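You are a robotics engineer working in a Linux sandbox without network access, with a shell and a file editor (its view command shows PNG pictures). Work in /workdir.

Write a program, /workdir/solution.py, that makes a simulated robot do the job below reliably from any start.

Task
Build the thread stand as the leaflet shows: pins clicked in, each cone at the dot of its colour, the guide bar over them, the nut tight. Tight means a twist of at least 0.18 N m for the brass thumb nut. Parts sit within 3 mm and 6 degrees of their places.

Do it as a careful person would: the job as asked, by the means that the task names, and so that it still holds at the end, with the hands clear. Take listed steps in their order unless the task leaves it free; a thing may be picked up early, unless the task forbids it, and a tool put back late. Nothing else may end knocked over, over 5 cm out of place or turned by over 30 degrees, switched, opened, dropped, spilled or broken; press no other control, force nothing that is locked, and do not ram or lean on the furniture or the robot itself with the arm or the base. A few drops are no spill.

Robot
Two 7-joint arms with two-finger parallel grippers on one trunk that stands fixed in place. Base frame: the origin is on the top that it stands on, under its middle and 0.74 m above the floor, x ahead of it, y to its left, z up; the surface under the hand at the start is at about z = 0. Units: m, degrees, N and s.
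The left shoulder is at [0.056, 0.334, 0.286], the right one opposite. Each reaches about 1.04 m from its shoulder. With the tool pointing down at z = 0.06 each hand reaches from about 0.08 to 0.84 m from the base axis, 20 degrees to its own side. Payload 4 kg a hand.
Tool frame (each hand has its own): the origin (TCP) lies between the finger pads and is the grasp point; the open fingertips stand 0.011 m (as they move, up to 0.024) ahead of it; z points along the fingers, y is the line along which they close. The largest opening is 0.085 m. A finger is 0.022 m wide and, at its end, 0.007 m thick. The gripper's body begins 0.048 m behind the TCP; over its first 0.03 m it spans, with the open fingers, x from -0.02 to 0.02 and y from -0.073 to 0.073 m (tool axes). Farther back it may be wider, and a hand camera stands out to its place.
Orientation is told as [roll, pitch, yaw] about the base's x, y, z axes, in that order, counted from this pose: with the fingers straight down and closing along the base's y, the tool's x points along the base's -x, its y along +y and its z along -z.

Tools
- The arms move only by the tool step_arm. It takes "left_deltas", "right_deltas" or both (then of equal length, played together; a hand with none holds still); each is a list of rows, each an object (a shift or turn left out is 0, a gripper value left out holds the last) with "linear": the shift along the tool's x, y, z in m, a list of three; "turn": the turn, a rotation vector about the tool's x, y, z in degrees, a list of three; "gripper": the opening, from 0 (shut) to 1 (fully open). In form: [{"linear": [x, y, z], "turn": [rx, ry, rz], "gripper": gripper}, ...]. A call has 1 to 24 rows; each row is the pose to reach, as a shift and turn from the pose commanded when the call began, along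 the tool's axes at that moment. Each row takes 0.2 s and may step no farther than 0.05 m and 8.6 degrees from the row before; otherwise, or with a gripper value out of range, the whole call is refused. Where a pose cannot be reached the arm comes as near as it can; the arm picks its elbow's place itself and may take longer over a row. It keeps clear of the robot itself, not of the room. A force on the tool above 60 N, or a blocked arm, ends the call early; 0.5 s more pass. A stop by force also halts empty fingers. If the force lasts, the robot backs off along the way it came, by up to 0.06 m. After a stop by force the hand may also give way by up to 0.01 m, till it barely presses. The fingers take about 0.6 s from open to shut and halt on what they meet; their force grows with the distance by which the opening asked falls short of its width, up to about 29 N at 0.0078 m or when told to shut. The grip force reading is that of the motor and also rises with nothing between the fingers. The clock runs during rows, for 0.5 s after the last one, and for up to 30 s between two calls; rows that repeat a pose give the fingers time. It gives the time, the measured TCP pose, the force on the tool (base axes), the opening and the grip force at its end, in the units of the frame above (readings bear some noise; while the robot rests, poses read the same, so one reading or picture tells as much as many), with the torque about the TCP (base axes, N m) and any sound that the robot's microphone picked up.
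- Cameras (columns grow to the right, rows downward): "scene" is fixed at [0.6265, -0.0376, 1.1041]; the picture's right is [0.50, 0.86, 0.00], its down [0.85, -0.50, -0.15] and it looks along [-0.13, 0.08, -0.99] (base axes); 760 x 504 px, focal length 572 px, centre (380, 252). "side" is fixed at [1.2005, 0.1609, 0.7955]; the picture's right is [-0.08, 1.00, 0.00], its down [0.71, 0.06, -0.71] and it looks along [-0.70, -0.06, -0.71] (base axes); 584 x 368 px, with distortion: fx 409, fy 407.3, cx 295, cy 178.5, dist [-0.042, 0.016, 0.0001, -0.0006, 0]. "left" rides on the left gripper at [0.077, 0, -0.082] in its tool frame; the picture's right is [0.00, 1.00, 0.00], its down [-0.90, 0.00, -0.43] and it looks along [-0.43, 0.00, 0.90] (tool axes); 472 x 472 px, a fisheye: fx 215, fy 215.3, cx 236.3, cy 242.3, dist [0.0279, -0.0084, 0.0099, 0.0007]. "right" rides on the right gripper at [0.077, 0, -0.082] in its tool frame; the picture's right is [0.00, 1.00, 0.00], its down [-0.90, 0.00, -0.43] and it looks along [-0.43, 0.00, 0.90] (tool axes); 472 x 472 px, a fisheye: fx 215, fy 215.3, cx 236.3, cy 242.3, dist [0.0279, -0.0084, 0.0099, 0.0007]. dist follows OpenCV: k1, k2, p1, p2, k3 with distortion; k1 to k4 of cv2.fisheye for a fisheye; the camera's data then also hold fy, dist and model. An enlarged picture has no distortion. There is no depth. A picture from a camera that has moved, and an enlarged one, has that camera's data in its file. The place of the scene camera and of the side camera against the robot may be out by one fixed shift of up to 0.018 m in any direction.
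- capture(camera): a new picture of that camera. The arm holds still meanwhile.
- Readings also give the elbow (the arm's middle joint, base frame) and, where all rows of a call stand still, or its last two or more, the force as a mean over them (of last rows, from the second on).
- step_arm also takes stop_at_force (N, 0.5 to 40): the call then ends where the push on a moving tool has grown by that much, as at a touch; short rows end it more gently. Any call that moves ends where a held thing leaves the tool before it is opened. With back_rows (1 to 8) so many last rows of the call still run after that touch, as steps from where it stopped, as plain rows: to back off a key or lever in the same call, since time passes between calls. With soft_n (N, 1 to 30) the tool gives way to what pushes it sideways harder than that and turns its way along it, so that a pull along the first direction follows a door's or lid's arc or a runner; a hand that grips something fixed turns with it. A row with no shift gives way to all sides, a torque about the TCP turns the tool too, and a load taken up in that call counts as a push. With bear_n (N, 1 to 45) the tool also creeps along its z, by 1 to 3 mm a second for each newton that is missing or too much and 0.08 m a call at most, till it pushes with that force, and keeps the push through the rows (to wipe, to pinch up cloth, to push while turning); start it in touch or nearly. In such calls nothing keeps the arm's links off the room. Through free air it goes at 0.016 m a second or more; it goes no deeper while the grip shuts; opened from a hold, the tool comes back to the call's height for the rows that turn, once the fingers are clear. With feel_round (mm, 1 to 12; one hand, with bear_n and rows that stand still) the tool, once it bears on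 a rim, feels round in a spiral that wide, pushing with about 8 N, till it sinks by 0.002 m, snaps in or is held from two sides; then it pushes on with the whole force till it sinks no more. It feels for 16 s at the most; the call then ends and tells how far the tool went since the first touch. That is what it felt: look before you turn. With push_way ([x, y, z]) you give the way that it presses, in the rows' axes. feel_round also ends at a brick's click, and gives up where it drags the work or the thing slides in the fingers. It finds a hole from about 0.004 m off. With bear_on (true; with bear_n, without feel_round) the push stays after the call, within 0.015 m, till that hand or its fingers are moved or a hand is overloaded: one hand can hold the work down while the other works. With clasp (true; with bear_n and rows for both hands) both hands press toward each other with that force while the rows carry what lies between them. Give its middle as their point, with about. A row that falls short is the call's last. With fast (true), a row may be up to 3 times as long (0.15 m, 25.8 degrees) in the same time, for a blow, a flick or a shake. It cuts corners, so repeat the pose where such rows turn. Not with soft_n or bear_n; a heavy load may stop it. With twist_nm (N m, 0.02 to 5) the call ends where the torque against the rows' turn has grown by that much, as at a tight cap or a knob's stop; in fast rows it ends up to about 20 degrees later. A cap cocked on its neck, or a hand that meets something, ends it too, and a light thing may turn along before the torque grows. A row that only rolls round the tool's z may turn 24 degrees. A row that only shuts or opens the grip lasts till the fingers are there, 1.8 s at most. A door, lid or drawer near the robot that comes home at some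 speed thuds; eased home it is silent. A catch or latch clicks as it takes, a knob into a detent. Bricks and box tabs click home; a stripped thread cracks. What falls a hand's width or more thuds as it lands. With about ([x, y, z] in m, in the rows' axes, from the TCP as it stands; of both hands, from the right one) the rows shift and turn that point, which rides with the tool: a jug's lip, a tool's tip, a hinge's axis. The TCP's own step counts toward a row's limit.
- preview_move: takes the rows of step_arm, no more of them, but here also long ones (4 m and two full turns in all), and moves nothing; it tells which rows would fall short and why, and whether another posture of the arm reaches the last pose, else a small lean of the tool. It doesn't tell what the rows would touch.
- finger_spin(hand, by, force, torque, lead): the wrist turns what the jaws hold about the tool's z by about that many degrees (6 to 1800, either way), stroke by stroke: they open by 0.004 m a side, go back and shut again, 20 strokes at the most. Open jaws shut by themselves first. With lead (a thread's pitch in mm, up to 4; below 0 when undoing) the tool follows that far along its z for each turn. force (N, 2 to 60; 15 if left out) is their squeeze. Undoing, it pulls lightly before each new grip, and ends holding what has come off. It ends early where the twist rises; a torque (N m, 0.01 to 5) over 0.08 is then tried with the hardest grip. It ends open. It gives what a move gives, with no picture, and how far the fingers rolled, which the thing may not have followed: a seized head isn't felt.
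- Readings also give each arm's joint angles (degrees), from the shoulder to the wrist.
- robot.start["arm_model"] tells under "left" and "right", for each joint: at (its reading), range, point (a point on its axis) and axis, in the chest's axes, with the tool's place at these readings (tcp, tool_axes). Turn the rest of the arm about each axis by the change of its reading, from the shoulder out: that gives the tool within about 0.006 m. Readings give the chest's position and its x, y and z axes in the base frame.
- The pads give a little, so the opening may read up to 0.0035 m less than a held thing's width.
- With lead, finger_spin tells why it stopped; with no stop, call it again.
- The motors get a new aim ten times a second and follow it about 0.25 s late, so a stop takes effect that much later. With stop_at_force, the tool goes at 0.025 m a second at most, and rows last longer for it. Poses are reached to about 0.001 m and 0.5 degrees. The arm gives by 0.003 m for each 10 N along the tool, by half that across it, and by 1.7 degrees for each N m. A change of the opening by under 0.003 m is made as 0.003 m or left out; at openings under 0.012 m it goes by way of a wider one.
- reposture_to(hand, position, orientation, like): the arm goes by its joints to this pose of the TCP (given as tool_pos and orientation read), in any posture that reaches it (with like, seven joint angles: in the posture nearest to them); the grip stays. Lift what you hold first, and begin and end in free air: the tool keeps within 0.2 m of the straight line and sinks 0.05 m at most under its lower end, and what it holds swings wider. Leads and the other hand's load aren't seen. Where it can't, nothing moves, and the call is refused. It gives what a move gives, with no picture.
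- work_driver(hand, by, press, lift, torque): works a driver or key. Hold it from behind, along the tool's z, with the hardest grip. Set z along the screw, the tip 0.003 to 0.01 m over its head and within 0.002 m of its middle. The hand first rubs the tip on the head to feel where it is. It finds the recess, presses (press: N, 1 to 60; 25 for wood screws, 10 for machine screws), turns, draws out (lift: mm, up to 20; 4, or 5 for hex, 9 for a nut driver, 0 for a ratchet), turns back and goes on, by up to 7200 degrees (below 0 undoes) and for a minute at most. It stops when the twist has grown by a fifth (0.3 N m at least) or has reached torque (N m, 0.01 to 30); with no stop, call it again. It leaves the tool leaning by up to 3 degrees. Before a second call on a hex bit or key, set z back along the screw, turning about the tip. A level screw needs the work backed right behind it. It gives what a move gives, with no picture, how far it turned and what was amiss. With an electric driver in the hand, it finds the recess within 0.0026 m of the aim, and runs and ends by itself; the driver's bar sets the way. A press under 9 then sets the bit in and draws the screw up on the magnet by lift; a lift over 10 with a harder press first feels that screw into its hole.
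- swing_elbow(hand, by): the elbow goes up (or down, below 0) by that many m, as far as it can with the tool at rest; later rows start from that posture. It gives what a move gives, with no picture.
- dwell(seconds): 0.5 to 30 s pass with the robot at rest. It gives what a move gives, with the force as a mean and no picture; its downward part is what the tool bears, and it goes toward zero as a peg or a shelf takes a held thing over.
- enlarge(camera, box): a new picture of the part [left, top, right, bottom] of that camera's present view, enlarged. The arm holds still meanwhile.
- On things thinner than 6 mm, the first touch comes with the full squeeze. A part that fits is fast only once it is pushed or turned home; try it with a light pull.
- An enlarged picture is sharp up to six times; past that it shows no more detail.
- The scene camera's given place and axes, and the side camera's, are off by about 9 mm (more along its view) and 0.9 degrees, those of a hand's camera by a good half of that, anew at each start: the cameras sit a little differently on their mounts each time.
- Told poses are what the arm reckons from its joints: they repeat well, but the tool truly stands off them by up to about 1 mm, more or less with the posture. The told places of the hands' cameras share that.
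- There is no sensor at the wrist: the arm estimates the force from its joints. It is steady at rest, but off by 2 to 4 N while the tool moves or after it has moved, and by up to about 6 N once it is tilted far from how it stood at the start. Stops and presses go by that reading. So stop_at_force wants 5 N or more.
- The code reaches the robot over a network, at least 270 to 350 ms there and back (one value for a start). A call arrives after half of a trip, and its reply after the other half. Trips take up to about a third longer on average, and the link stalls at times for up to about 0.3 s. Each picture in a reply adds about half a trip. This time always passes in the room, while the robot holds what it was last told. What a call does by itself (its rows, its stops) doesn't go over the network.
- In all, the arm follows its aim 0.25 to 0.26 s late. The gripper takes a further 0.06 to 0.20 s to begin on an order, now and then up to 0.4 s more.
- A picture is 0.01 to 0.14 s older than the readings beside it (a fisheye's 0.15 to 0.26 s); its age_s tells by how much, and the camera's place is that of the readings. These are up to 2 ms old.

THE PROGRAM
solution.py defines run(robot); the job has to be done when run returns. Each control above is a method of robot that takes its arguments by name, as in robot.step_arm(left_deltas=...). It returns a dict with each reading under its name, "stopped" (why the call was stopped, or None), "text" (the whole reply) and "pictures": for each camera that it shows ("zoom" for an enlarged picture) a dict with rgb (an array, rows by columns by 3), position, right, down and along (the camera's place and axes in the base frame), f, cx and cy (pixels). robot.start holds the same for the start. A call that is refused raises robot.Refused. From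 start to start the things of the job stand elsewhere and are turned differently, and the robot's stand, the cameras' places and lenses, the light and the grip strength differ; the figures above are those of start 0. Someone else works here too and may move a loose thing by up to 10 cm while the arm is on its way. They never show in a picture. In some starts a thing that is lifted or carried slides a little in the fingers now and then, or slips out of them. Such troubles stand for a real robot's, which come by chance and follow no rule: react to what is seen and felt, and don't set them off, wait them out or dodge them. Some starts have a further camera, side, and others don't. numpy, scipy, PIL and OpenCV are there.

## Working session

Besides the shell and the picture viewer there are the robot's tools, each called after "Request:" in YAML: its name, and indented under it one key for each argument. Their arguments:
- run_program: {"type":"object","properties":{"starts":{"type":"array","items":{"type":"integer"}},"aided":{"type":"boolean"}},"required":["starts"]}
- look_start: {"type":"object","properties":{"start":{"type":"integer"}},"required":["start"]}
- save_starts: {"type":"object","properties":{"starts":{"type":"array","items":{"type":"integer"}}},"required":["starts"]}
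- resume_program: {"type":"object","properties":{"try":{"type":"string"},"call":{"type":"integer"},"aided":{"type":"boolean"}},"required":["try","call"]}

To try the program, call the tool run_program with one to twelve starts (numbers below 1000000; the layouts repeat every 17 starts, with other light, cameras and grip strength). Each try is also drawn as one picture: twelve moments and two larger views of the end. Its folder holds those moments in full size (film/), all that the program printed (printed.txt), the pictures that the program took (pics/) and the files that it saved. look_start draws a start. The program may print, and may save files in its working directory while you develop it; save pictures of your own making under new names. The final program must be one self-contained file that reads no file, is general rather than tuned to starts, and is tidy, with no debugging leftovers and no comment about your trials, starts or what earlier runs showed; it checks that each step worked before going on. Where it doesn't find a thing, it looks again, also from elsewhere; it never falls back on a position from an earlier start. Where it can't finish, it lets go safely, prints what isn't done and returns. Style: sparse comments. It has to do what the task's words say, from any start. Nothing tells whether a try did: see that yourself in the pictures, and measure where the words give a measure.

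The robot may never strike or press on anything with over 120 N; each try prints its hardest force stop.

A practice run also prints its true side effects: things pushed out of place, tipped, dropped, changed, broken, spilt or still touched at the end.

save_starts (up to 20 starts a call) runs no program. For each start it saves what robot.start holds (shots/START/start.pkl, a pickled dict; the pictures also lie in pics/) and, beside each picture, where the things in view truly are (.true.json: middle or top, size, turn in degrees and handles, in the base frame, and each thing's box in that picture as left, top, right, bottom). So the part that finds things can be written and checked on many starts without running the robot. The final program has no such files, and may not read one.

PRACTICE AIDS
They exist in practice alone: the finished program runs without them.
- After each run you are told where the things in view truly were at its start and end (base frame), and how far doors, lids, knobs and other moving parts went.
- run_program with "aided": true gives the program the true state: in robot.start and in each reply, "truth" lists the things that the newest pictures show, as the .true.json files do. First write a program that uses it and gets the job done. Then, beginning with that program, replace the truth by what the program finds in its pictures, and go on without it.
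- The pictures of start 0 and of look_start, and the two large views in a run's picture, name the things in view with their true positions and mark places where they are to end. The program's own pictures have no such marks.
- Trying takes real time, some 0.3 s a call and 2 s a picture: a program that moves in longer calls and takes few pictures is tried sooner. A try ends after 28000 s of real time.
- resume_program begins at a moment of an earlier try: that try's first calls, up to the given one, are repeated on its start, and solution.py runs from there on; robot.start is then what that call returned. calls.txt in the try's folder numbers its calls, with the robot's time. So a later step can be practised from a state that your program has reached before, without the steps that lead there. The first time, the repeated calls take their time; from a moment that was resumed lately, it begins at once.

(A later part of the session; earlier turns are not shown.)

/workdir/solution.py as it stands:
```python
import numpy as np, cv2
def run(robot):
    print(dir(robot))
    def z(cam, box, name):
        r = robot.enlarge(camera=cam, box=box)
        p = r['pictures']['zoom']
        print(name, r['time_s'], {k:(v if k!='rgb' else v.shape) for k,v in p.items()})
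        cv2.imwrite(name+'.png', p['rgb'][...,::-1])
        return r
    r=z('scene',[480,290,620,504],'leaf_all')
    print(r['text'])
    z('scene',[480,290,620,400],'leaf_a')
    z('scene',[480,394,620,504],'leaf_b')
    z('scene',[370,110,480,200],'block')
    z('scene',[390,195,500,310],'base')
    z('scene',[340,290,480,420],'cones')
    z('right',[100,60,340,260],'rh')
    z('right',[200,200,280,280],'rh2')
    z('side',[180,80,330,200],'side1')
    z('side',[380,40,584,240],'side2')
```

Request:
run_program:
  starts: [1]

```text
start 1: the program crashed; ended at 1 s after 1 calls; force stops 0; side effects: none; picture: runs/002_start1/film.png
truly, at the start (base frame, m): thread stand base middle [0.389, 0.134, 0.024], turned 84.0 degrees; cone holder middle [0.463, 0.331, 0.025], turned 140.0 degrees; red thread cone middle [0.74, 0.349, 0.053], turned 170.0 degrees; cone holder middle [0.637, 0.154, 0.025], turned -40.0 degrees; yellow thread cone middle [0.518, 0.406, 0.053], turned 102.0 degrees; cone holder middle [0.766, 0.234, 0.025], turned -13.0 degrees; blue thread cone middle [0.552, 0.233, 0.053], turned 32.0 degrees; square mast middle [0.377, -0.115, 0.127], turned 49.0 degrees; thread guide bar middle [0.228, -0.069, 0.019], turned 63.0 degrees; spool pin middle [0.281, -0.226, 0.051], turned 49.0 degrees; spool pin middle [0.311, -0.191, 0.051], turned 49.0 degrees; spool pin middle [0.342, -0.155, 0.051], turned 49.0 degrees; brass thumb nut middle [0.45, -0.043, 0.008], turned 149.0 degrees; pin block middle [0.33, -0.169, 0.013], turned 49.0 degrees; wooden rest middle [0.235, -0.073, 0.007], turned 63.0 degrees; black thread cone middle [0.647, 0.315, 0.053], turned 45.0 degrees
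truly, at the end (base frame, m): thread stand base middle [0.389, 0.134, 0.024], turned 84.0 degrees; cone holder middle [0.463, 0.331, 0.025], turned 140.0 degrees; red thread cone middle [0.74, 0.349, 0.053], turned 170.0 degrees; cone holder middle [0.637, 0.154, 0.025], turned -40.0 degrees; yellow thread cone middle [0.518, 0.406, 0.053], turned 102.0 degrees; cone holder middle [0.766, 0.234, 0.025], turned -13.0 degrees; blue thread cone middle [0.552, 0.233, 0.053], turned 32.0 degrees; square mast middle [0.377, -0.115, 0.127], turned 49.0 degrees; thread guide bar middle [0.228, -0.069, 0.019], turned 63.0 degrees; spool pin middle [0.281, -0.226, 0.051], turned 49.0 degrees; spool pin middle [0.311, -0.191, 0.051], turned 49.0 degrees; spool pin middle [0.342, -0.155, 0.051], turned 49.0 degrees; brass thumb nut middle [0.45, -0.043, 0.008], turned 149.0 degrees; pin block middle [0.33, -0.169, 0.013], turned 49.0 degrees; wooden rest middle [0.235, -0.073, 0.007], turned 63.0 degrees; black thread cone middle [0.647, 0.315, 0.053], turned 45.0 degrees
['Refused', '__class__', '__delattr__', '__dict__', '__dir__', '__doc__', '__eq__', '__firstlineno__', '__format__', '__ge__', '__getattr__', '__getattribute__', '__getstate__', '__gt__', '__hash__', '__init__', '__init_subclass__', '__le__', '__lt__', '__module__', '__ne__', '__new__', '__reduce__', '__reduce_ex__', '__repr__', '__setattr__', '__sizeof__', '__static_attributes__', '__str__', '__subclasshook__', '__weakref__', '_answer', '_n', 'start']
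Traceback (most recent call last):
  File "solution.py", line 10, in run
    r=z('scene',[480,290,620,504],'leaf_all')
  File "solution.py", line 7, in z
    print(name, r['time_s'], {k:(v if k!='rgb' else v.shape) for k,v in p.items()})
                ~^^^^^^^^^^
KeyError: 'time_s'
```

```bash
cd /workdir; sed -i "s/r\['time_s'\], /r['text'], list(r), /" solution.py; ls runs/*
```

```text
calls.txt
film
film.png
pics
printed.txt
solution.py
```

Request:
run_program:
  starts: [1]

```text
start 1: the program ran to its end; ended at 5 s after 10 calls; force stops 0; side effects: none; picture: runs/003_start1/film.png
truly, at the start (base frame, m): thread stand base middle [0.389, 0.134, 0.024], turned 84.0 degrees; cone holder middle [0.463, 0.331, 0.025], turned 140.0 degrees; red thread cone middle [0.74, 0.349, 0.053], turned 170.0 degrees; cone holder middle [0.637, 0.154, 0.025], turned -40.0 degrees; yellow thread cone middle [0.518, 0.406, 0.053], turned 102.0 degrees; cone holder middle [0.766, 0.234, 0.025], turned -13.0 degrees; blue thread cone middle [0.552, 0.233, 0.053], turned 32.0 degrees; square mast middle [0.377, -0.115, 0.127], turned 49.0 degrees; thread guide bar middle [0.228, -0.069, 0.019], turned 63.0 degrees; spool pin middle [0.281, -0.226, 0.051], turned 49.0 degrees; spool pin middle [0.311, -0.191, 0.051], turned 49.0 degrees; spool pin middle [0.342, -0.155, 0.051], turned 49.0 degrees; brass thumb nut middle [0.45, -0.043, 0.008], turned 149.0 degrees; pin block middle [0.33, -0.169, 0.013], turned 49.0 degrees; wooden rest middle [0.235, -0.073, 0.007], turned 63.0 degrees; black thread cone middle [0.647, 0.315, 0.053], turned 45.0 degrees
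truly, at the end (base frame, m): thread stand base middle [0.389, 0.134, 0.024], turned 84.0 degrees; cone holder middle [0.463, 0.331, 0.025], turned 140.0 degrees; red thread cone middle [0.74, 0.349, 0.053], turned 170.0 degrees; cone holder middle [0.637, 0.154, 0.025], turned -40.0 degrees; yellow thread cone middle [0.518, 0.406, 0.053], turned 102.0 degrees; cone holder middle [0.766, 0.234, 0.025], turned -13.0 degrees; blue thread cone middle [0.552, 0.233, 0.053], turned 32.0 degrees; square mast middle [0.377, -0.115, 0.127], turned 49.0 degrees; thread guide bar middle [0.228, -0.069, 0.019], turned 63.0 degrees; spool pin middle [0.281, -0.226, 0.051], turned 49.0 degrees; spool pin middle [0.311, -0.191, 0.051], turned 49.0 degrees; spool pin middle [0.342, -0.155, 0.051], turned 49.0 degrees; brass thumb nut middle [0.45, -0.043, 0.008], turned 149.0 degrees; pin block middle [0.33, -0.169, 0.013], turned 49.0 degrees; wooden rest middle [0.235, -0.073, 0.007], turned 63.0 degrees; black thread cone middle [0.647, 0.315, 0.053], turned 45.0 degrees
[ 0.51  ,  0.8266, -0.2379]), 'along': array([-0.1249, -0.2025, -0.9713]), 'f': 2343.6, 'cx': 128.0, 'cy': 795.2, 'age_s': 0.12, 'rgb': (504, 760, 3)}
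base 4.38 times; it has an f, cx and cy of its own ['stopped', 'text', '4.38 times; it has an f, cx and cy of its own', 'pictures'] {'position': array([0.6692, 0.2923, 1.0949]), 'right': array([-0.851 ,  0.5251,  0.    ]), 'down': array([ 0.51  ,  0.8266, -0.2379]), 'along': array([-0.1249, -0.2025, -0.9713]), 'f': 1834.1, 'cx': 95.1, 'cy': 249.8, 'age_s': 0.127, 'rgb': (504, 760, 3)}
cones 3.88 times; it has an f, cx and cy of its own ['stopped', 'text', '3.88 times; it has an f, cx and cy of its own', 'pictures'] {'position': array([0.6692, 0.2923, 1.0949]), 'right': array([-0.851 ,  0.5251,  0.    ]), 'down': array([ 0.51  ,  0.8266, -0.2379]), 'along': array([-0.1249, -0.2025, -0.9713]), 'f': 1622.5, 'cx': 263.7, 'cy': -147.3, 'age_s': 0.125, 'rgb': (504, 760, 3)}
rh 1.31 times; it has an f, cx and cy of its own ['stopped', 'text', '1.31 times; it has an f, cx and cy of its own', 'pictures'] {'position': array([ 0.365 , -0.1275,  0.3403]), 'right': array([-2.e-03,  1.e+00,  1.e-04]), 'down': array([0.9023, 0.0018, 0.4313]), 'along': array([ 4.313e-01,  9.000e-04, -9.023e-01]), 'f': 281.3, 'cx': 277.2, 'cy': 407.8, 'age_s': 0.192, 'rgb': (472, 472, 3)}
rh2 5.76 times; it has an f, cx and cy of its own ['stopped', 'text', '5.76 times; it has an f, cx and cy of its own', 'pictures'] {'position': array([ 0.365 , -0.1275,  0.3403]), 'right': array([-2.e-03,  1.e+00,  1.e-04]), 'down': array([0.9023, 0.0018, 0.4313]), 'along': array([ 4.313e-01,  9.000e-04, -9.023e-01]), 'f': 1238.5, 'cx': 213.4, 'cy': 249.9, 'age_s': 0.222, 'rgb': (472, 472, 3)}
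side1 3.08 times; it has an f, cx and cy of its own ['stopped', 'text', '3.08 times; it has an f, cx and cy of its own', 'pictures'] {'position': array([1.4988, 0.2114, 1.0063]), 'right': array([-0.0924,  0.9957,  0.    ]), 'down': array([ 0.6593,  0.0612, -0.7494]), 'along': array([-0.7462, -0.0693, -0.6622]), 'f': 1492.6, 'cx': 415.6, 'cy': 305.6, 'age_s': 0.126, 'rgb': (372, 584, 3)}
side2 1.82 times; it has an f, cx and cy of its own ['stopped', 'text', '1.82 times; it has an f, cx and cy of its own', 'pictures'] {'position': array([1.4988, 0.2114, 1.0063]), 'right': array([-0.0924,  0.9957,  0.    ]), 'down': array([ 0.6593,  0.0612, -0.7494]), 'along': array([-0.7462, -0.0693, -0.6622]), 'f': 884.3, 'cx': 23.3, 'cy': 257.9, 'age_s': 0.113, 'rgb': (372, 584, 3)}
```

```bash
cd /workdir/runs/003_start1; ls . pics; cat calls.txt; python3 -c "
import cv2,numpy as np
a=cv2.rotate(cv2.imread('leaf_a.png'),cv2.ROTATE_90_COUNTERCLOCKWISE);b=cv2.rotate(cv2.imread('leaf_b.png'),cv2.ROTATE_90_COUNTERCLOCKWISE)
cv2.imwrite('/workdir/tmp/a.png',cv2.resize(np.hstack([a,b]),None,fx=1.6,fy=1.6,interpolation=cv2.INTER_CUBIC))
cv2.imwrite('/workdir/tmp/b.png',np.vstack([np.hstack([cv2.imread('block.png'),cv2.imread('base.png')]),np.hstack([cv2.imread('cones.png'),cv2.resize(cv2.imread('side1.png'),(760,504))])]))
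"
```

```text
.:
base.png
block.png
calls.txt
cones.png
film
film.png
leaf_a.png
leaf_all.png
leaf_b.png
pics
printed.txt
rh.png
rh2.png
side1.png
side2.png
solution.py

pics:
000_left.json
000_left.png
000_right.json
000_right.png
000_scene.json
000_scene.png
000_side.json
000_side.png
001_zoom.json
001_zoom.png
002_zoom.json
002_zoom.png
003_zoom.json
003_zoom.png
004_zoom.json
004_zoom.png
005_zoom.json
005_zoom.png
006_zoom.json
006_zoom.png
007_zoom.json
007_zoom.png
008_zoom.json
008_zoom.png
009_zoom.json
009_zoom.png
010_zoom.json
010_zoom.png
1 0.2 s enlarge
2 0.8 s enlarge
3 1.3 s enlarge
4 1.9 s enlarge
5 2.4 s enlarge
6 2.9 s enlarge
7 3.5 s enlarge
8 4.0 s enlarge
9 4.5 s enlarge
10 5.0 s enlarge
```

View /workdir/tmp/a.png

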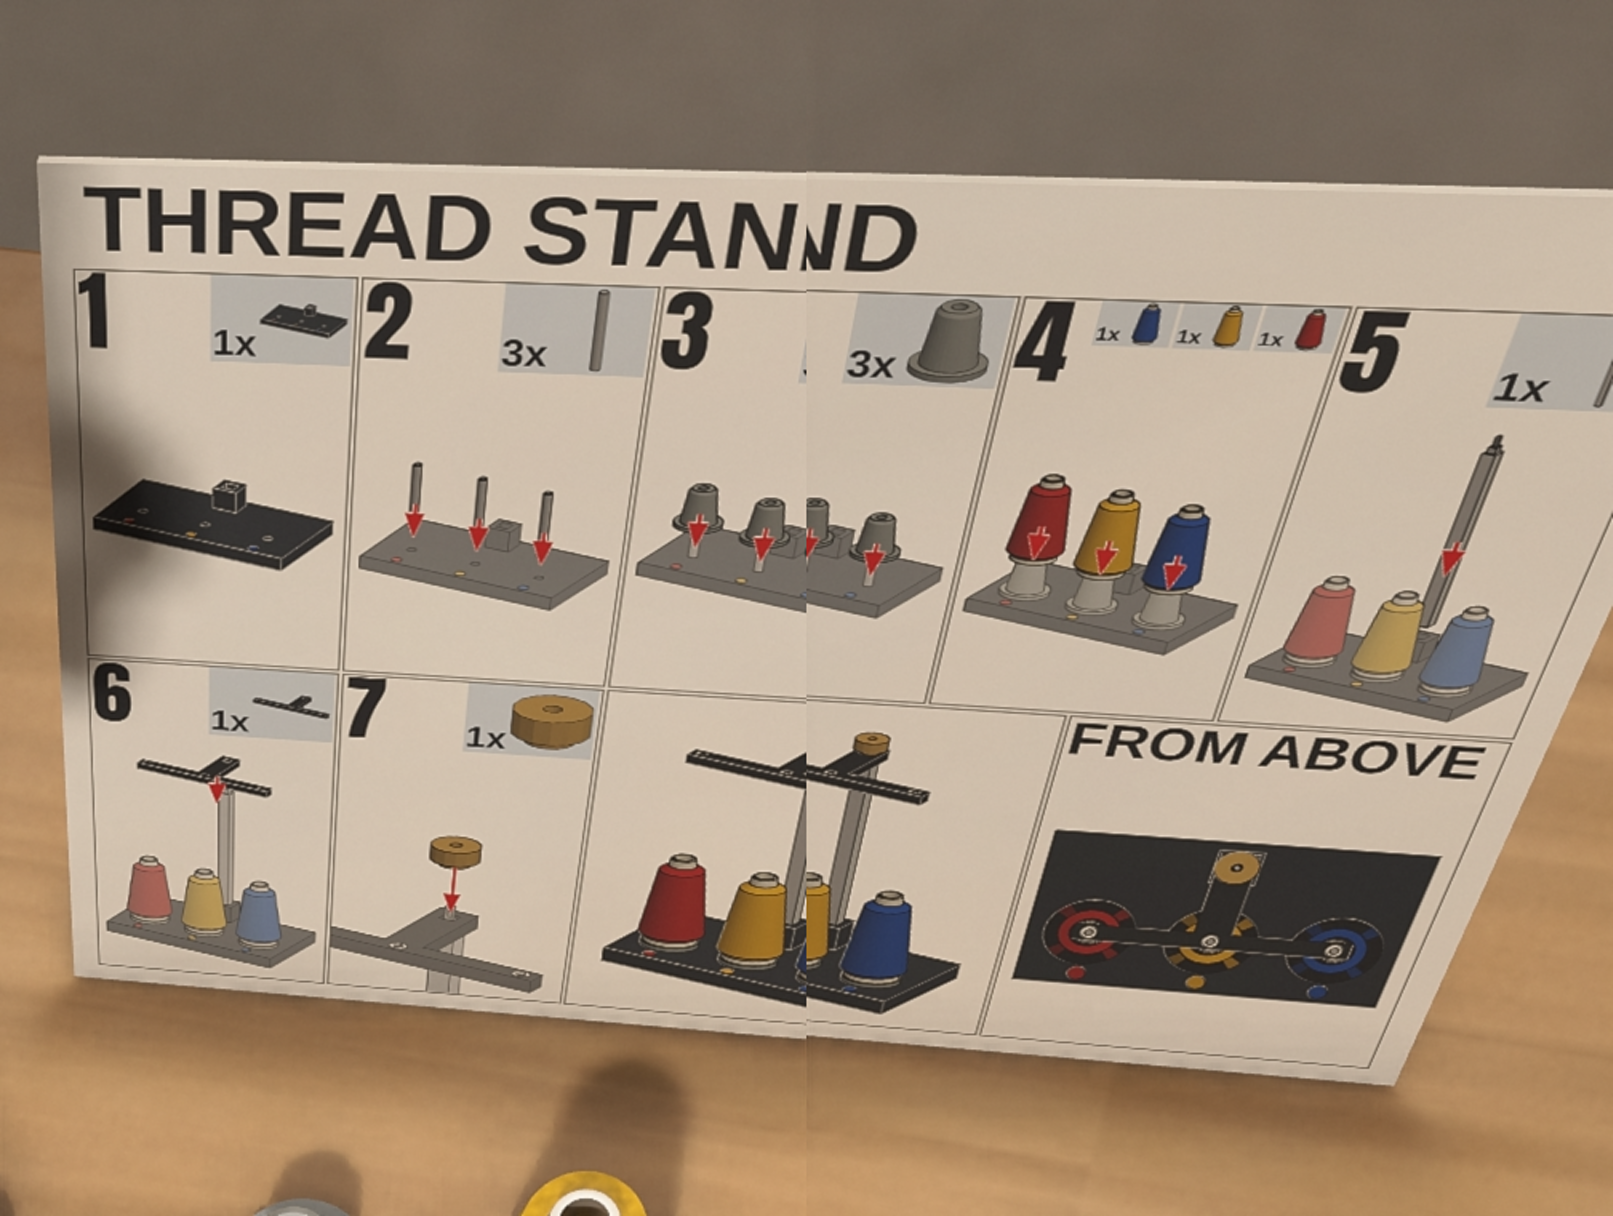

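View /workdir/tmp/b.png

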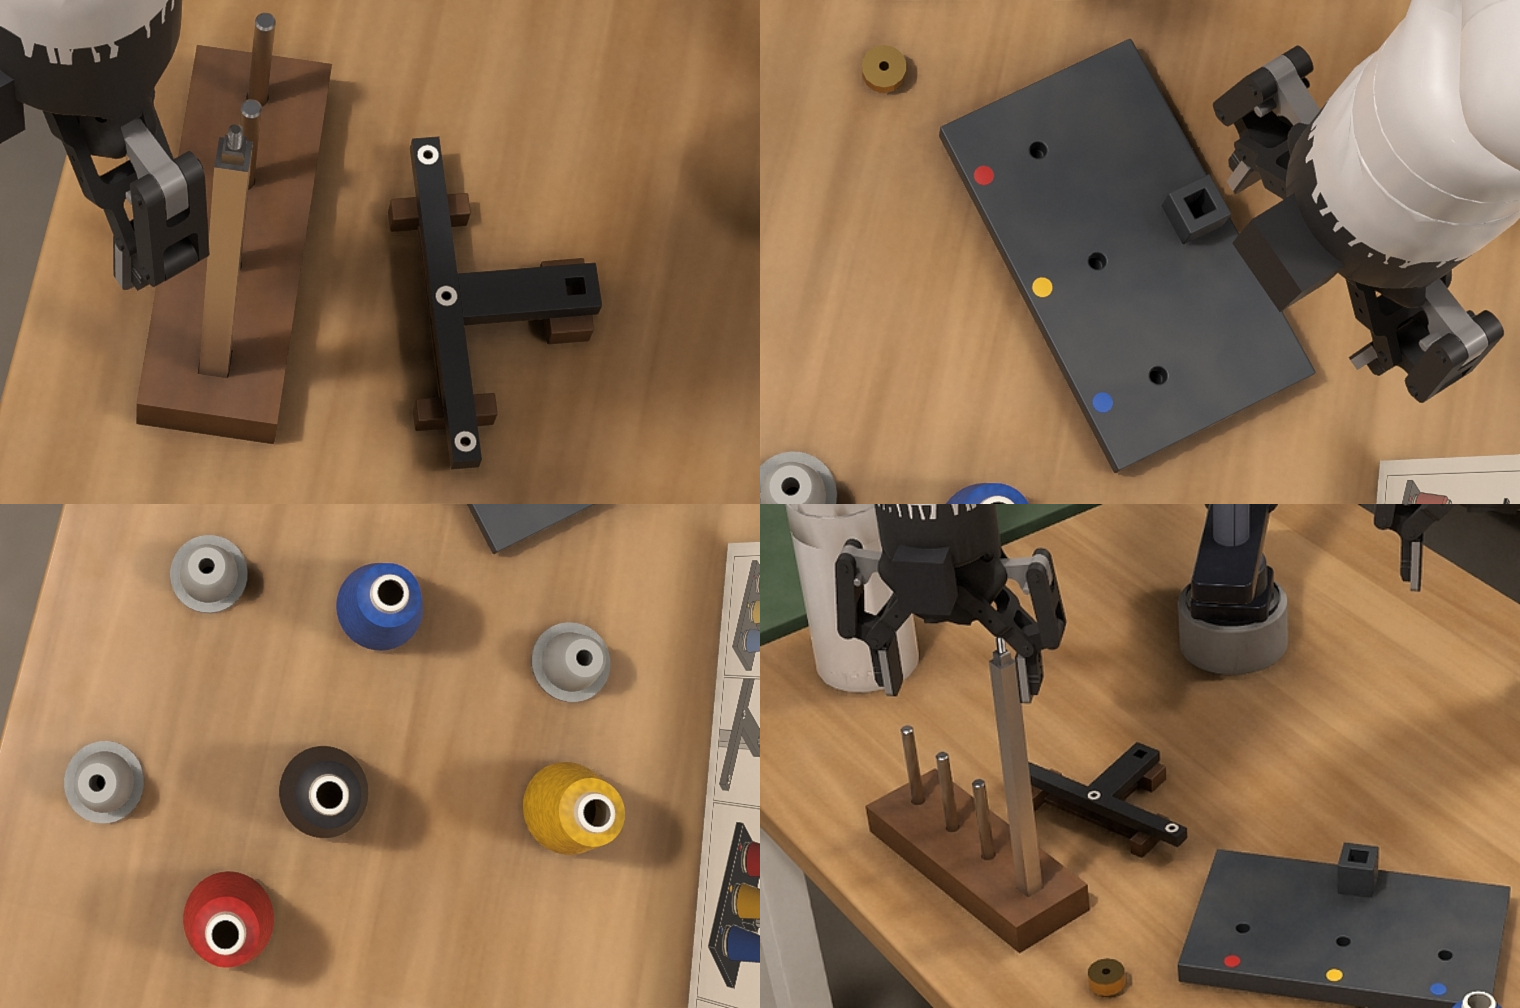

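```bash
cd /workdir; mkdir -p dev; cat > dev/core0.py <<'E'
import numpy as np, cv2, math
from scipy.spatial.transform import Rotation as Rot
R0 = np.diag([-1., 1., -1.])
def rpy(o): return Rot.from_euler('xyz', o, degrees=True).as_matrix() @ R0
def to_rpy(R): return Rot.from_matrix(R @ R0).as_euler('xyz', degrees=True)
def tool(yaw, lean=0.):
    return Rot.from_euler('z', yaw, degrees=True).as_matrix() @ Rot.from_euler('y', lean, degrees=True).as_matrix() @ R0
class Bot:
    def __init__(s, robot):
        s.r = robot; s.last = robot.start
    def pose(s, h): return np.array(s.last[h+'_tool_pos'], float), rpy(s.last[h+'_orientation'])
    def call(s, name, **k):
        r = getattr(s.r, name)(**k)
        if 'time_s' in r: s.last = r
        return r
    def rows(s, h, p, R, step=0.04, turn=8., grip=None):
        p0, Ra = s.pose(h)
        d = Ra.T @ (np.array(p) - p0); w = Rot.from_matrix(Ra.T @ R).as_rotvec(degrees=True)
        n = max(1, int(np.ceil(max(np.linalg.norm(d)/step, np.linalg.norm(w)/turn))))
        rows = [dict(linear=list(map(float,d*i/n)), turn=list(map(float,w*i/n))) for i in range(1, n+1)]
        if grip is not None:
            for r in rows: r['gripper'] = grip
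        return rows
    def move(s, h, p, R, step=0.04, grip=None, **k):
        while True:
            rows = s.rows(h, p, R, step, grip=grip)
            r = s.call('step_arm', **{h+'_deltas': rows[:24]}, **k)
            if len(rows) <= 24 or r['stopped']: return r
E
cat dev/core0.py > solution.py; cat >> solution.py <<'E'
import time
def run(robot):
    b=Bot(robot)
    t=time.time()
    p,R=b.pose('right')
    r=b.move('right',p+[0,0,0.1],R); print(time.time()-t, r['text'], list(r['pictures']))
    r=b.move('right',[0.45,-0.1,0.36],tool(0),grip=0.3); print(time.time()-t, r['right_tool_pos'],r['right_orientation'],r['right_opening'])
    r=b.call('preview_move', right_deltas=b.rows('right',[0.45,-0.1,0.36],tool(90),1,90)); print(r)
    r=b.call('preview_move', right_deltas=b.rows('right',[0.85,0.1,0.36],tool(0),1,90)); print(r)
    # left camera looks sideways at the right hand
    R=tool(90,90-25.5+25.5*2)
    R=tool(90,64.5)
    print(R)
    r=b.call('reposture_to',hand='left',position=[0.45,0.18,0.40],orientation=list(map(float,to_rpy(tool(90,90))))); print(time.time()-t,r['text'])
    r=b.call('capture',camera='left'); print(r['text'])
    r=b.call('enlarge',camera='left',box=[136,36,336,236])
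    r=b.move('right',[0.45,-0.1,0.36],tool(-90),grip=1); print(time.time()-t, r['text'])
    r=b.call('enlarge',camera='left',box=[136,36,336,236])
    print(time.time()-t)
E
```

```text
(no output)
```

Request:
run_program:
  starts: [0]

```text
start 0: the program ran to its end; ended at 13 s after 9 calls; force stops 0; side effects: none; picture: runs/004_start0/film.png
truly, at the start (base frame, m): thread stand base middle [0.371, 0.191, 0.024], turned 160.0 degrees; cone holder middle [0.467, -0.033, 0.025], turned -41.0 degrees; red thread cone middle [0.694, 0.425, 0.053], turned 64.0 degrees; cone holder middle [0.687, 0.234, 0.025], turned 174.0 degrees; yellow thread cone middle [0.424, 0.378, 0.053], turned 50.0 degrees; cone holder middle [0.791, 0.291, 0.025], turned 64.0 degrees; blue thread cone middle [0.536, 0.278, 0.053], turned 39.0 degrees; square mast middle [0.363, -0.12, 0.127], turned 40.0 degrees; thread guide bar middle [0.224, -0.007, 0.019], turned 55.0 degrees; spool pin middle [0.25, -0.215, 0.051], turned 40.0 degrees; spool pin middle [0.286, -0.185, 0.051], turned 40.0 degrees; spool pin middle [0.322, -0.154, 0.051], turned 40.0 degrees; brass thumb nut middle [0.414, -0.073, 0.008], turned -39.0 degrees; pin block middle [0.308, -0.167, 0.013], turned 40.0 degrees; wooden rest middle [0.23, -0.012, 0.007], turned 55.0 degrees; black thread cone middle [0.612, 0.35, 0.053], turned 45.0 degrees
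truly, at the end (base frame, m): thread stand base middle [0.371, 0.191, 0.024], turned 160.0 degrees; cone holder middle [0.467, -0.033, 0.025], turned -41.0 degrees; red thread cone middle [0.694, 0.425, 0.053], turned 64.0 degrees; cone holder middle [0.687, 0.234, 0.025], turned 174.0 degrees; yellow thread cone middle [0.424, 0.378, 0.053], turned 50.0 degrees; cone holder middle [0.791, 0.291, 0.025], turned 64.0 degrees; blue thread cone middle [0.536, 0.278, 0.053], turned 39.0 degrees; square mast middle [0.363, -0.12, 0.127], turned 40.0 degrees; thread guide bar middle [0.224, -0.007, 0.019], turned 55.0 degrees; spool pin middle [0.25, -0.215, 0.051], turned 40.0 degrees; spool pin middle [0.286, -0.185, 0.051], turned 40.0 degrees; spool pin middle [0.322, -0.154, 0.051], turned 40.0 degrees; brass thumb nut middle [0.414, -0.073, 0.008], turned -39.0 degrees; pin block middle [0.308, -0.167, 0.013], turned 40.0 degrees; black thread cone middle [0.612, 0.35, 0.053], turned 45.0 degrees; wooden rest middle [0.23, -0.012, 0.007], turned 55.0 degrees
hand would fall short': 'row 1 (row 1: joint 6, 7 at its end (1 is at the shoulder); short by 0.001 m and 14.0 degrees; another posture of the arm reaches the last pose)', 'pictures': {}}
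{'stopped': None, 'text': 'right hand would fall short: row 1 (row 1: joint 6 at its end (1 is at the shoulder); short by 0.274 m and 0.0 degrees; no clear posture reaches the last pose from here)', 'right hand would fall short': 'row 1 (row 1: joint 6 at its end (1 is at the shoulder); short by 0.274 m and 0.0 degrees; no clear posture reaches the last pose from here)', 'pictures': {}}
[[-9.55926664e-17 -1.00000000e+00 -2.00414193e-16]
 [-4.30511097e-01  2.22044605e-16 -9.02585284e-01]
 [ 9.02585284e-01  0.00000000e+00 -4.30511097e-01]]
4.665487289428711 time_s: 8.5
left_tool_pos: [0.4504, 0.1801, 0.4003]
left_orientation: [-119.8, 90.0, -29.9]
left_contact_force: [-1.6, 2.1, -1.7]
left_ft_torque: [-0.52, 0.17, 0.22]
left_opening: 0.0851
left_finger_force: 0.2
left_joint angles: [-63.3, 56.2, -71.7, 107.2, -44.2, 61.6, 118.2]
left_elbow: [0.2071, 0.6442, 0.5249]
right_tool_pos: [0.4498, -0.0996, 0.3597]
right_orientation: [-0.1, 0.1, 0.1]
right_contact_force: [-1.2, 0.2, 0.0]
right_ft_torque: [0.02, -0.11, 0.03]
right_opening: 0.0258
right_finger_force: 0.1
right_joint angles: [23.5, 19.9, -10.6, 72.9, 3.6, 87.7, 146.4]
right_elbow: [0.1919, -0.2779, 0.682]
chest position: [-0.0, -0.0001, 0.2857]
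chest axes: [[1.0, 0.0, 0.0], [0.0, 1.0, 0.0], [0.0, 0.0, 1.0]]
taken
8.643995523452759 time_s: 12.7
left_tool_pos: [0.4502, 0.1799, 0.4002]
left_orientation: [-100.1, 90.0, -10.2]
left_contact_force: [-1.5, 2.2, -2.2]
left_ft_torque: [-0.57, 0.18, 0.21]
left_opening: 0.0851
left_finger_force: 0.0
left_joint angles: [-63.2, 56.2, -71.7, 107.2, -44.2, 61.5, 118.2]
left_elbow: [0.2071, 0.6442, 0.5249]
right_tool_pos: [0.45, -0.0993, 0.3601]
right_orientation: [0.1, 0.1, -90.2]
right_contact_force: [-0.5, -1.2, -0.4]
right_ft_torque: [0.16, -0.15, 0.18]
right_opening: 0.0851
right_finger_force: 0.1
right_joint angles: [34.5, 19.0, 6.2, 73.5, -2.1, 87.4, 61.2]
right_elbow: [0.1771, -0.2561, 0.683]
right joints allow a turn about the tool's z of: [280.0, -120.0]
chest position: [-0.0, -0.0001, 0.2857]
chest axes: [[1.0, 0.0, 0.0], [0.0, 1.0, 0.0], [0.0, 0.0, 1.0]]
9.412958860397339
```

```bash
cd /workdir/runs/004_start0; head -c 2500 printed.txt; cat calls.txt; ls pics | grep png | tr '\n' ' '; cat > /workdir/dev/mont.py <<'E'
import sys,cv2,numpy as np
# usage: mont.py out cols cell files...
out,cols,cell=sys.argv[1],int(sys.argv[2]),int(sys.argv[3]); fs=sys.argv[4:]
ims=[cv2.imread(f) for f in fs]
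hh=max(int(round(cell*i.shape[0]/i.shape[1])) for i in ims)
rows=(len(ims)+cols-1)//cols
o=np.zeros((rows*hh,cols*cell,3),np.uint8)
for k,(im,f) in enumerate(zip(ims,fs)):
    h=int(round(cell*im.shape[0]/im.shape[1]))
    im=cv2.resize(im,(cell,h),interpolation=cv2.INTER_AREA if cell<im.shape[1] else cv2.INTER_CUBIC)
    lab=f.split('/')[-1][:-4]
    if 'start' in f: lab=f.split('start')[1].split('/')[0]+':'+lab
    cv2.putText(im,lab,(3,12),0,0.42,(0,0,0),3);cv2.putText(im,lab,(3,12),0,0.42,(0,255,255),1)
    o[k//cols*hh:k//cols*hh+h,k%cols*cell:k%cols*cell+cell]=im
cv2.imwrite(out,o)
E
python3 /workdir/dev/mont.py /workdir/tmp/a.png 3 472 pics/*_left.png pics/*zoom.png
```

```text
0.6555354595184326 time_s: 1.3
left_tool_pos: [0.4471, 0.3091, 0.3413]
left_orientation: [0.0, -0.1, 0.0]
left_contact_force: [0.3, 0.0, 0.2]
left_ft_torque: [0.01, 0.04, -0.01]
left_opening: 0.0851
left_finger_force: 0.0
left_joint angles: [-47.3, 27.7, -78.6, 86.9, 27.1, 87.5, 148.8]
left_elbow: [0.1812, 0.4771, 0.661]
right_tool_pos: [0.3714, -0.0579, 0.4031]
right_orientation: [0.2, 0.0, -0.1]
right_contact_force: [-0.5, -0.4, -2.0]
right_ft_torque: [0.01, -0.12, 0.19]
right_opening: 0.0851
right_finger_force: 0.1
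right_joint angles: [31.6, 14.2, -12.8, 72.8, 3.0, 93.2, 136.0]
right_elbow: [0.15, -0.2809, 0.6941]
right joints allow a turn about the tool's z of: [320.0, -40.0]
chest position: [-0.0, -0.0001, 0.2857]
chest axes: [[1.0, 0.0, 0.0], [0.0, 1.0, 0.0], [0.0, 0.0, 1.0]] []
1.5992915630340576 [0.4499, -0.0996, 0.3595] [-0.1, 0.1, 0.1] 0.0258
{'stopped': None, 'text': 'right hand would fall short: row 1 (row 1: joint 6, 7 at its end (1 is at the shoulder); short by 0.001 m and 14.0 degrees; another posture of the arm reaches the last pose)', 'right hand would fall short': 'row 1 (row 1: joint 6, 7 at its end (1 is at the shoulder); short by 0.001 m and 14.0 degrees; another posture of the arm reaches the last pose)', 'pictures': {}}
{'stopped': None, 'text': 'right hand would fall short: row 1 (row 1: joint 6 at its end (1 is at the shoulder); short by 0.274 m and 0.0 degrees; no clear posture reaches the last pose from here)', 'right hand would fall short': 'row 1 (row 1: joint 6 at its end (1 is at the shoulder); short by 0.274 m and 0.0 degrees; no clear posture reaches the last pose from here)', 'pictures': {}}
[[-9.55926664e-17 -1.00000000e+00 -2.00414193e-16]
 [-4.30511097e-01  2.22044605e-16 -9.02585284e-01]
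 [ 9.02585284e-01  0.00000000e+00 -4.30511097e-01]]
4.665487289428711 time_s: 8.5
left_tool_pos: [0.4504, 0.1801, 0.4003]
left_orientation: [-119.8, 90.0, -29.9]
left_contact_force: [-1.6, 2.1, -1.7]
left_ft_torque: [-0.52, 0.17, 0.22]
left_opening: 0.0851
left_finger_force: 0.2
left_joint angles: [-63.3, 56.2, -71.7, 107.2, -44.2, 61.6, 118.2]
left_elbow: [0.2071, 0.6442, 0.5249]
right_tool_pos: [0.4498, -0.0996, 0.3597]
right_orientation: [-0.1, 0.1, 0.1]
right_contact_force: [-1.2, 0.2, 0.0]
right_ft_torque: [0.02, -0.11, 0.03]
rig1 1.3 s step_arm
2 3.2 s step_arm
3 3.5 s preview_move
4 3.9 s preview_move
5 8.5 s reposture_to
6 8.8 s capture
7 9.3 s enlarge
8 12.7 s step_arm
9 13.1 s enlarge
000_left.png 000_right.png 000_scene.png 000_side.png 007_left.png 008_zoom.png 010_zoom.png 
```

View /workdir/tmp/a.png

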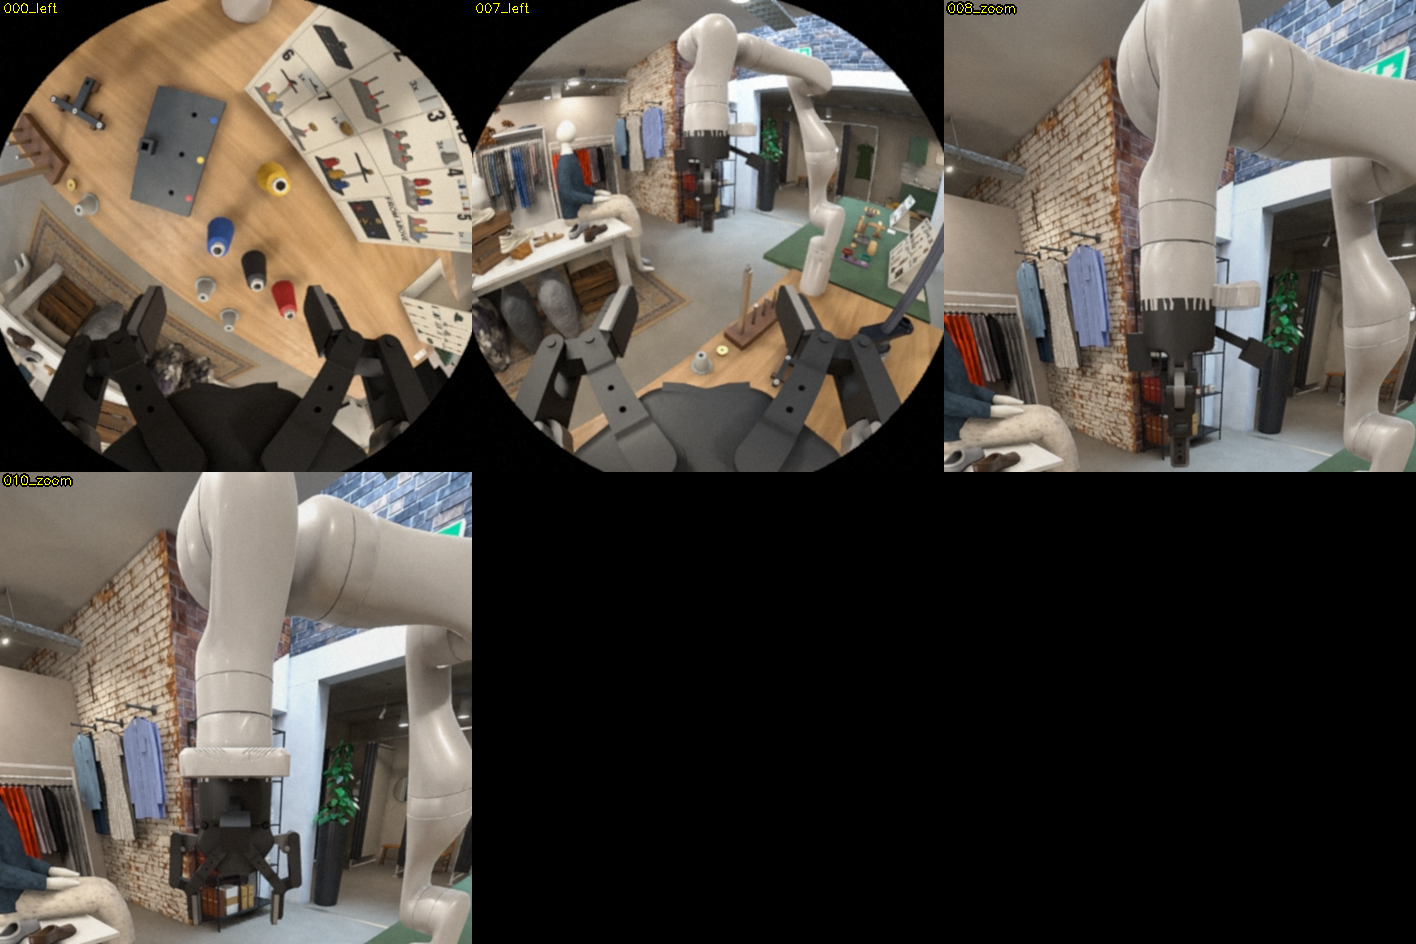

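```bash
cd /workdir; cat > dev/vis0.py <<'E'
import json,cv2,numpy as np
def load(f):
    d=json.load(open(f[:-4]+'.json')); d['rgb']=cv2.imread(f)[...,::-1].copy()
    for k in('position','right','down','along'): d[k]=np.array(d[k],float)
    return d
def project(c,P):
    Q=(np.asarray(P,float)-c['position'])@np.array([c['right'],c['down'],c['along']]).T
    x,y,z=Q[...,0],Q[...,1],Q[...,2]
    if c.get('model')=='fisheye':
        r=np.hypot(x,y)+1e-12; t=np.arctan2(r,z); k=c['dist']; t2=t*t
        s=t*(1+t2*(k[0]+t2*(k[1]+t2*(k[2]+t2*k[3]))))/r; u,v=x*s,y*s
    else:
        z=np.maximum(z,1e-4);u,v=x/z,y/z
        if c.get('model')=='radial':
            k=c['dist'];r2=u*u+v*v;s=1+r2*(k[0]+r2*(k[1]+r2*k[4]))
            u,v=u*s+2*k[2]*u*v+k[3]*(r2+2*u*u),v*s+k[2]*(r2+2*v*v)+2*k[3]*u*v
    return np.stack([c['cx']+c['f']*u,c['cy']+c.get('fy',c['f'])*v],-1)
def plane(c,o,ex,ey,w,h,res,grid=0):
    i,j=np.meshgrid((np.arange(int(w/res))-int(w/res)//2)*res,(np.arange(int(h/res))-int(h/res)//2)*res)
    P=np.array(o)+i[...,None]*np.array(ex)+j[...,None]*np.array(ey)
    uv=(project(c,P)-0.5).astype(np.float32)
    im=cv2.remap(c['rgb'],uv[...,0],uv[...,1],cv2.INTER_CUBIC)
    if grid:
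        im=im.copy()
        for a in range(-50,51):
            x=int(round(int(w/res)//2+a*grid/res));y=int(round(int(h/res)//2+a*grid/res))
            col=np.array((255,0,0) if a==0 else (0,255,0) if a%5==0 else (0,255,255))
            if 0<=x<im.shape[1]: im[::3,x]=col
            if 0<=y<im.shape[0]: im[y,::3]=col
    return im
def save(f,im): cv2.imwrite(f,np.ascontiguousarray(im[...,::-1]))
E
python3 -c "
import sys; sys.path.insert(0,'dev')
from vis0 import *
a=plane(load('runs/004_start0/pics/008_zoom.png'),[.45,-.0996,.46],[-1,0,0],[0,0,-1],.26,.3,.0004,.02)
b=plane(load('runs/004_start0/pics/010_zoom.png'),[.45,-.0996,.46],[-1,0,0],[0,0,-1],.26,.3,.0004,.02)
g=lambda im:(255*(im/255.)**.6).astype(np.uint8)
save('tmp/a.png',g(np.hstack([a,b])))
"
```

```text
(no output)
```

View /workdir/tmp/a.png

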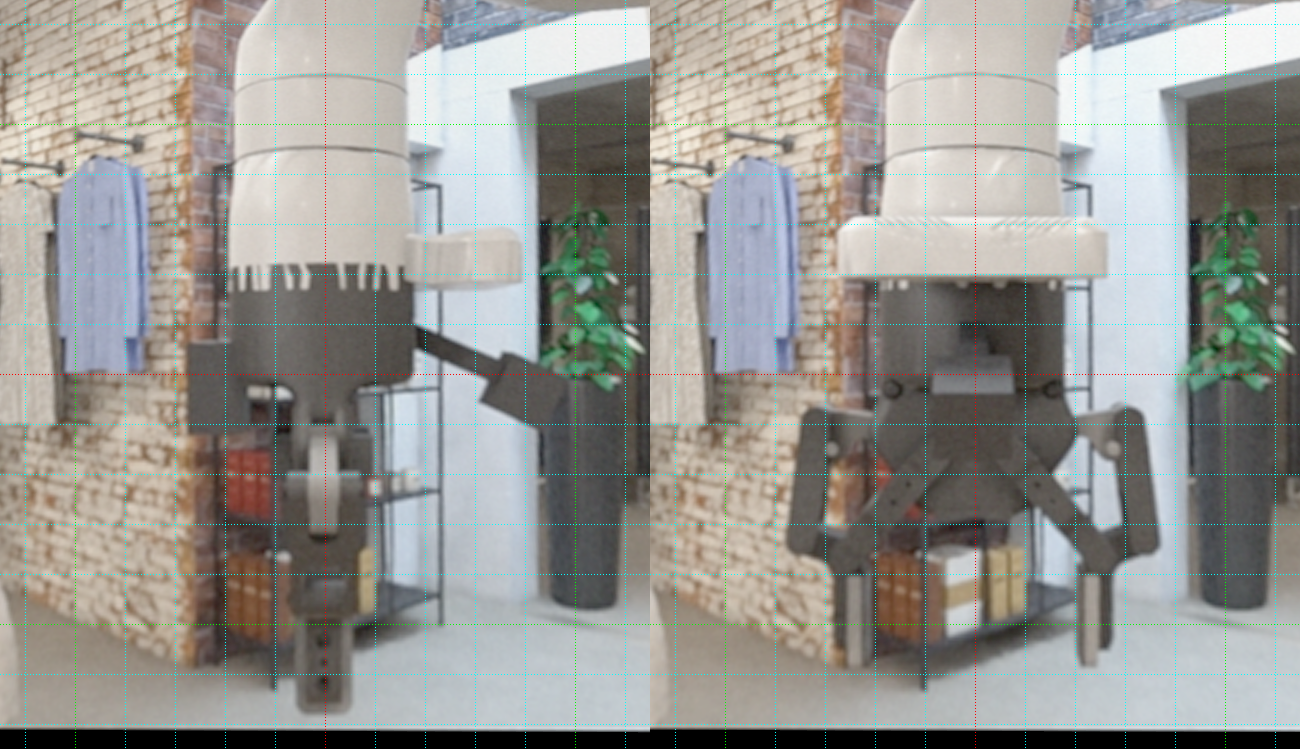

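Request:
save_starts:
  starts: [17,18,19,20,21,22,23,24,25,26,27,28,29,30,31,32,33,34,35,36]

```text
shots/17: start.pkl, pics/000_scene.true.json, pics/000_right.true.json, pics/000_left.true.json, pics/000_side.true.json
shots/18: start.pkl, pics/000_scene.true.json, pics/000_right.true.json, pics/000_left.true.json, pics/000_side.true.json
shots/19: start.pkl, pics/000_scene.true.json, pics/000_right.true.json, pics/000_left.true.json, pics/000_side.true.json
shots/20: start.pkl, pics/000_scene.true.json, pics/000_right.true.json, pics/000_left.true.json, pics/000_side.true.json
shots/21: start.pkl, pics/000_scene.true.json, pics/000_right.true.json, pics/000_left.true.json, pics/000_side.true.json
shots/22: start.pkl, pics/000_scene.true.json, pics/000_right.true.json, pics/000_left.true.json, pics/000_side.true.json
shots/23: start.pkl, pics/000_scene.true.json, pics/000_right.true.json, pics/000_left.true.json, pics/000_side.true.json
shots/24: start.pkl, pics/000_scene.true.json, pics/000_right.true.json, pics/000_left.true.json, pics/000_side.true.json
shots/25: start.pkl, pics/000_scene.true.json, pics/000_right.true.json, pics/000_left.true.json, pics/000_side.true.json
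shots/26: start.pkl, pics/000_scene.true.json, pics/000_right.true.json, pics/000_left.true.json, pics/000_side.true.json
shots/27: start.pkl, pics/000_scene.true.json, pics/000_right.true.json, pics/000_left.true.json, pics/000_side.true.json
shots/28: start.pkl, pics/000_scene.true.json, pics/000_right.true.json, pics/000_left.true.json, pics/000_side.true.json
shots/29: start.pkl, pics/000_scene.true.json, pics/000_right.true.json, pics/000_left.true.json, pics/000_side.true.json
shots/30: start.pkl, pics/000_scene.true.json, pics/000_right.true.json, pics/000_left.true.json, pics/000_side.true.json
shots/31: start.pkl, pics/000_scene.true.json, pics/000_right.true.json, pics/000_left.true.json, pics/000_side.true.json
shots/32: start.pkl, pics/000_scene.true.json, pics/000_right.true.json, pics/000_left.true.json, pics/000_side.true.json
shots/33: start.pkl, pics/000_scene.true.json, pics/000_right.true.json, pics/000_left.true.json, pics/000_side.true.json
shots/34: start.pkl, pics/000_scene.true.json, pics/000_right.true.json, pics/000_left.true.json, pics/000_side.true.json
shots/35: start.pkl, pics/000_scene.true.json, pics/000_right.true.json, pics/000_left.true.json, pics/000_side.true.json
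shots/36: start.pkl, pics/000_scene.true.json, pics/000_right.true.json, pics/000_left.true.json, pics/000_side.true.json
```

```bash
cd /workdir; python3 - <<'E'
import cv2,numpy as np,json
o=np.zeros((5*250,8*200,3),np.uint8)
import os
for s in range(37):
    im=cv2.imread(f'shots/{s}/pics/000_left.png')[0:330,60:324]
    im=cv2.resize(im,(200,250),interpolation=cv2.INTER_AREA)
    cv2.putText(im,str(s),(3,14),0,0.5,(0,255,255),1)
    o[s//8*250:s//8*250+250,s%8*200:s%8*200+200]=im
    j=json.load(open(f'shots/{s}/pics/000_left.json'))
    if j['f']!=215 or not os.path.exists(f'shots/{s}/pics/000_side.png'): print(s,j['f'],os.listdir(f'shots/{s}/pics'))
cv2.imwrite('tmp/a.png',o)
E
grep -o '{"name": "stand leaflet[^}]*}' shots/2/pics/*.true.json
```

```text
(no output)
```

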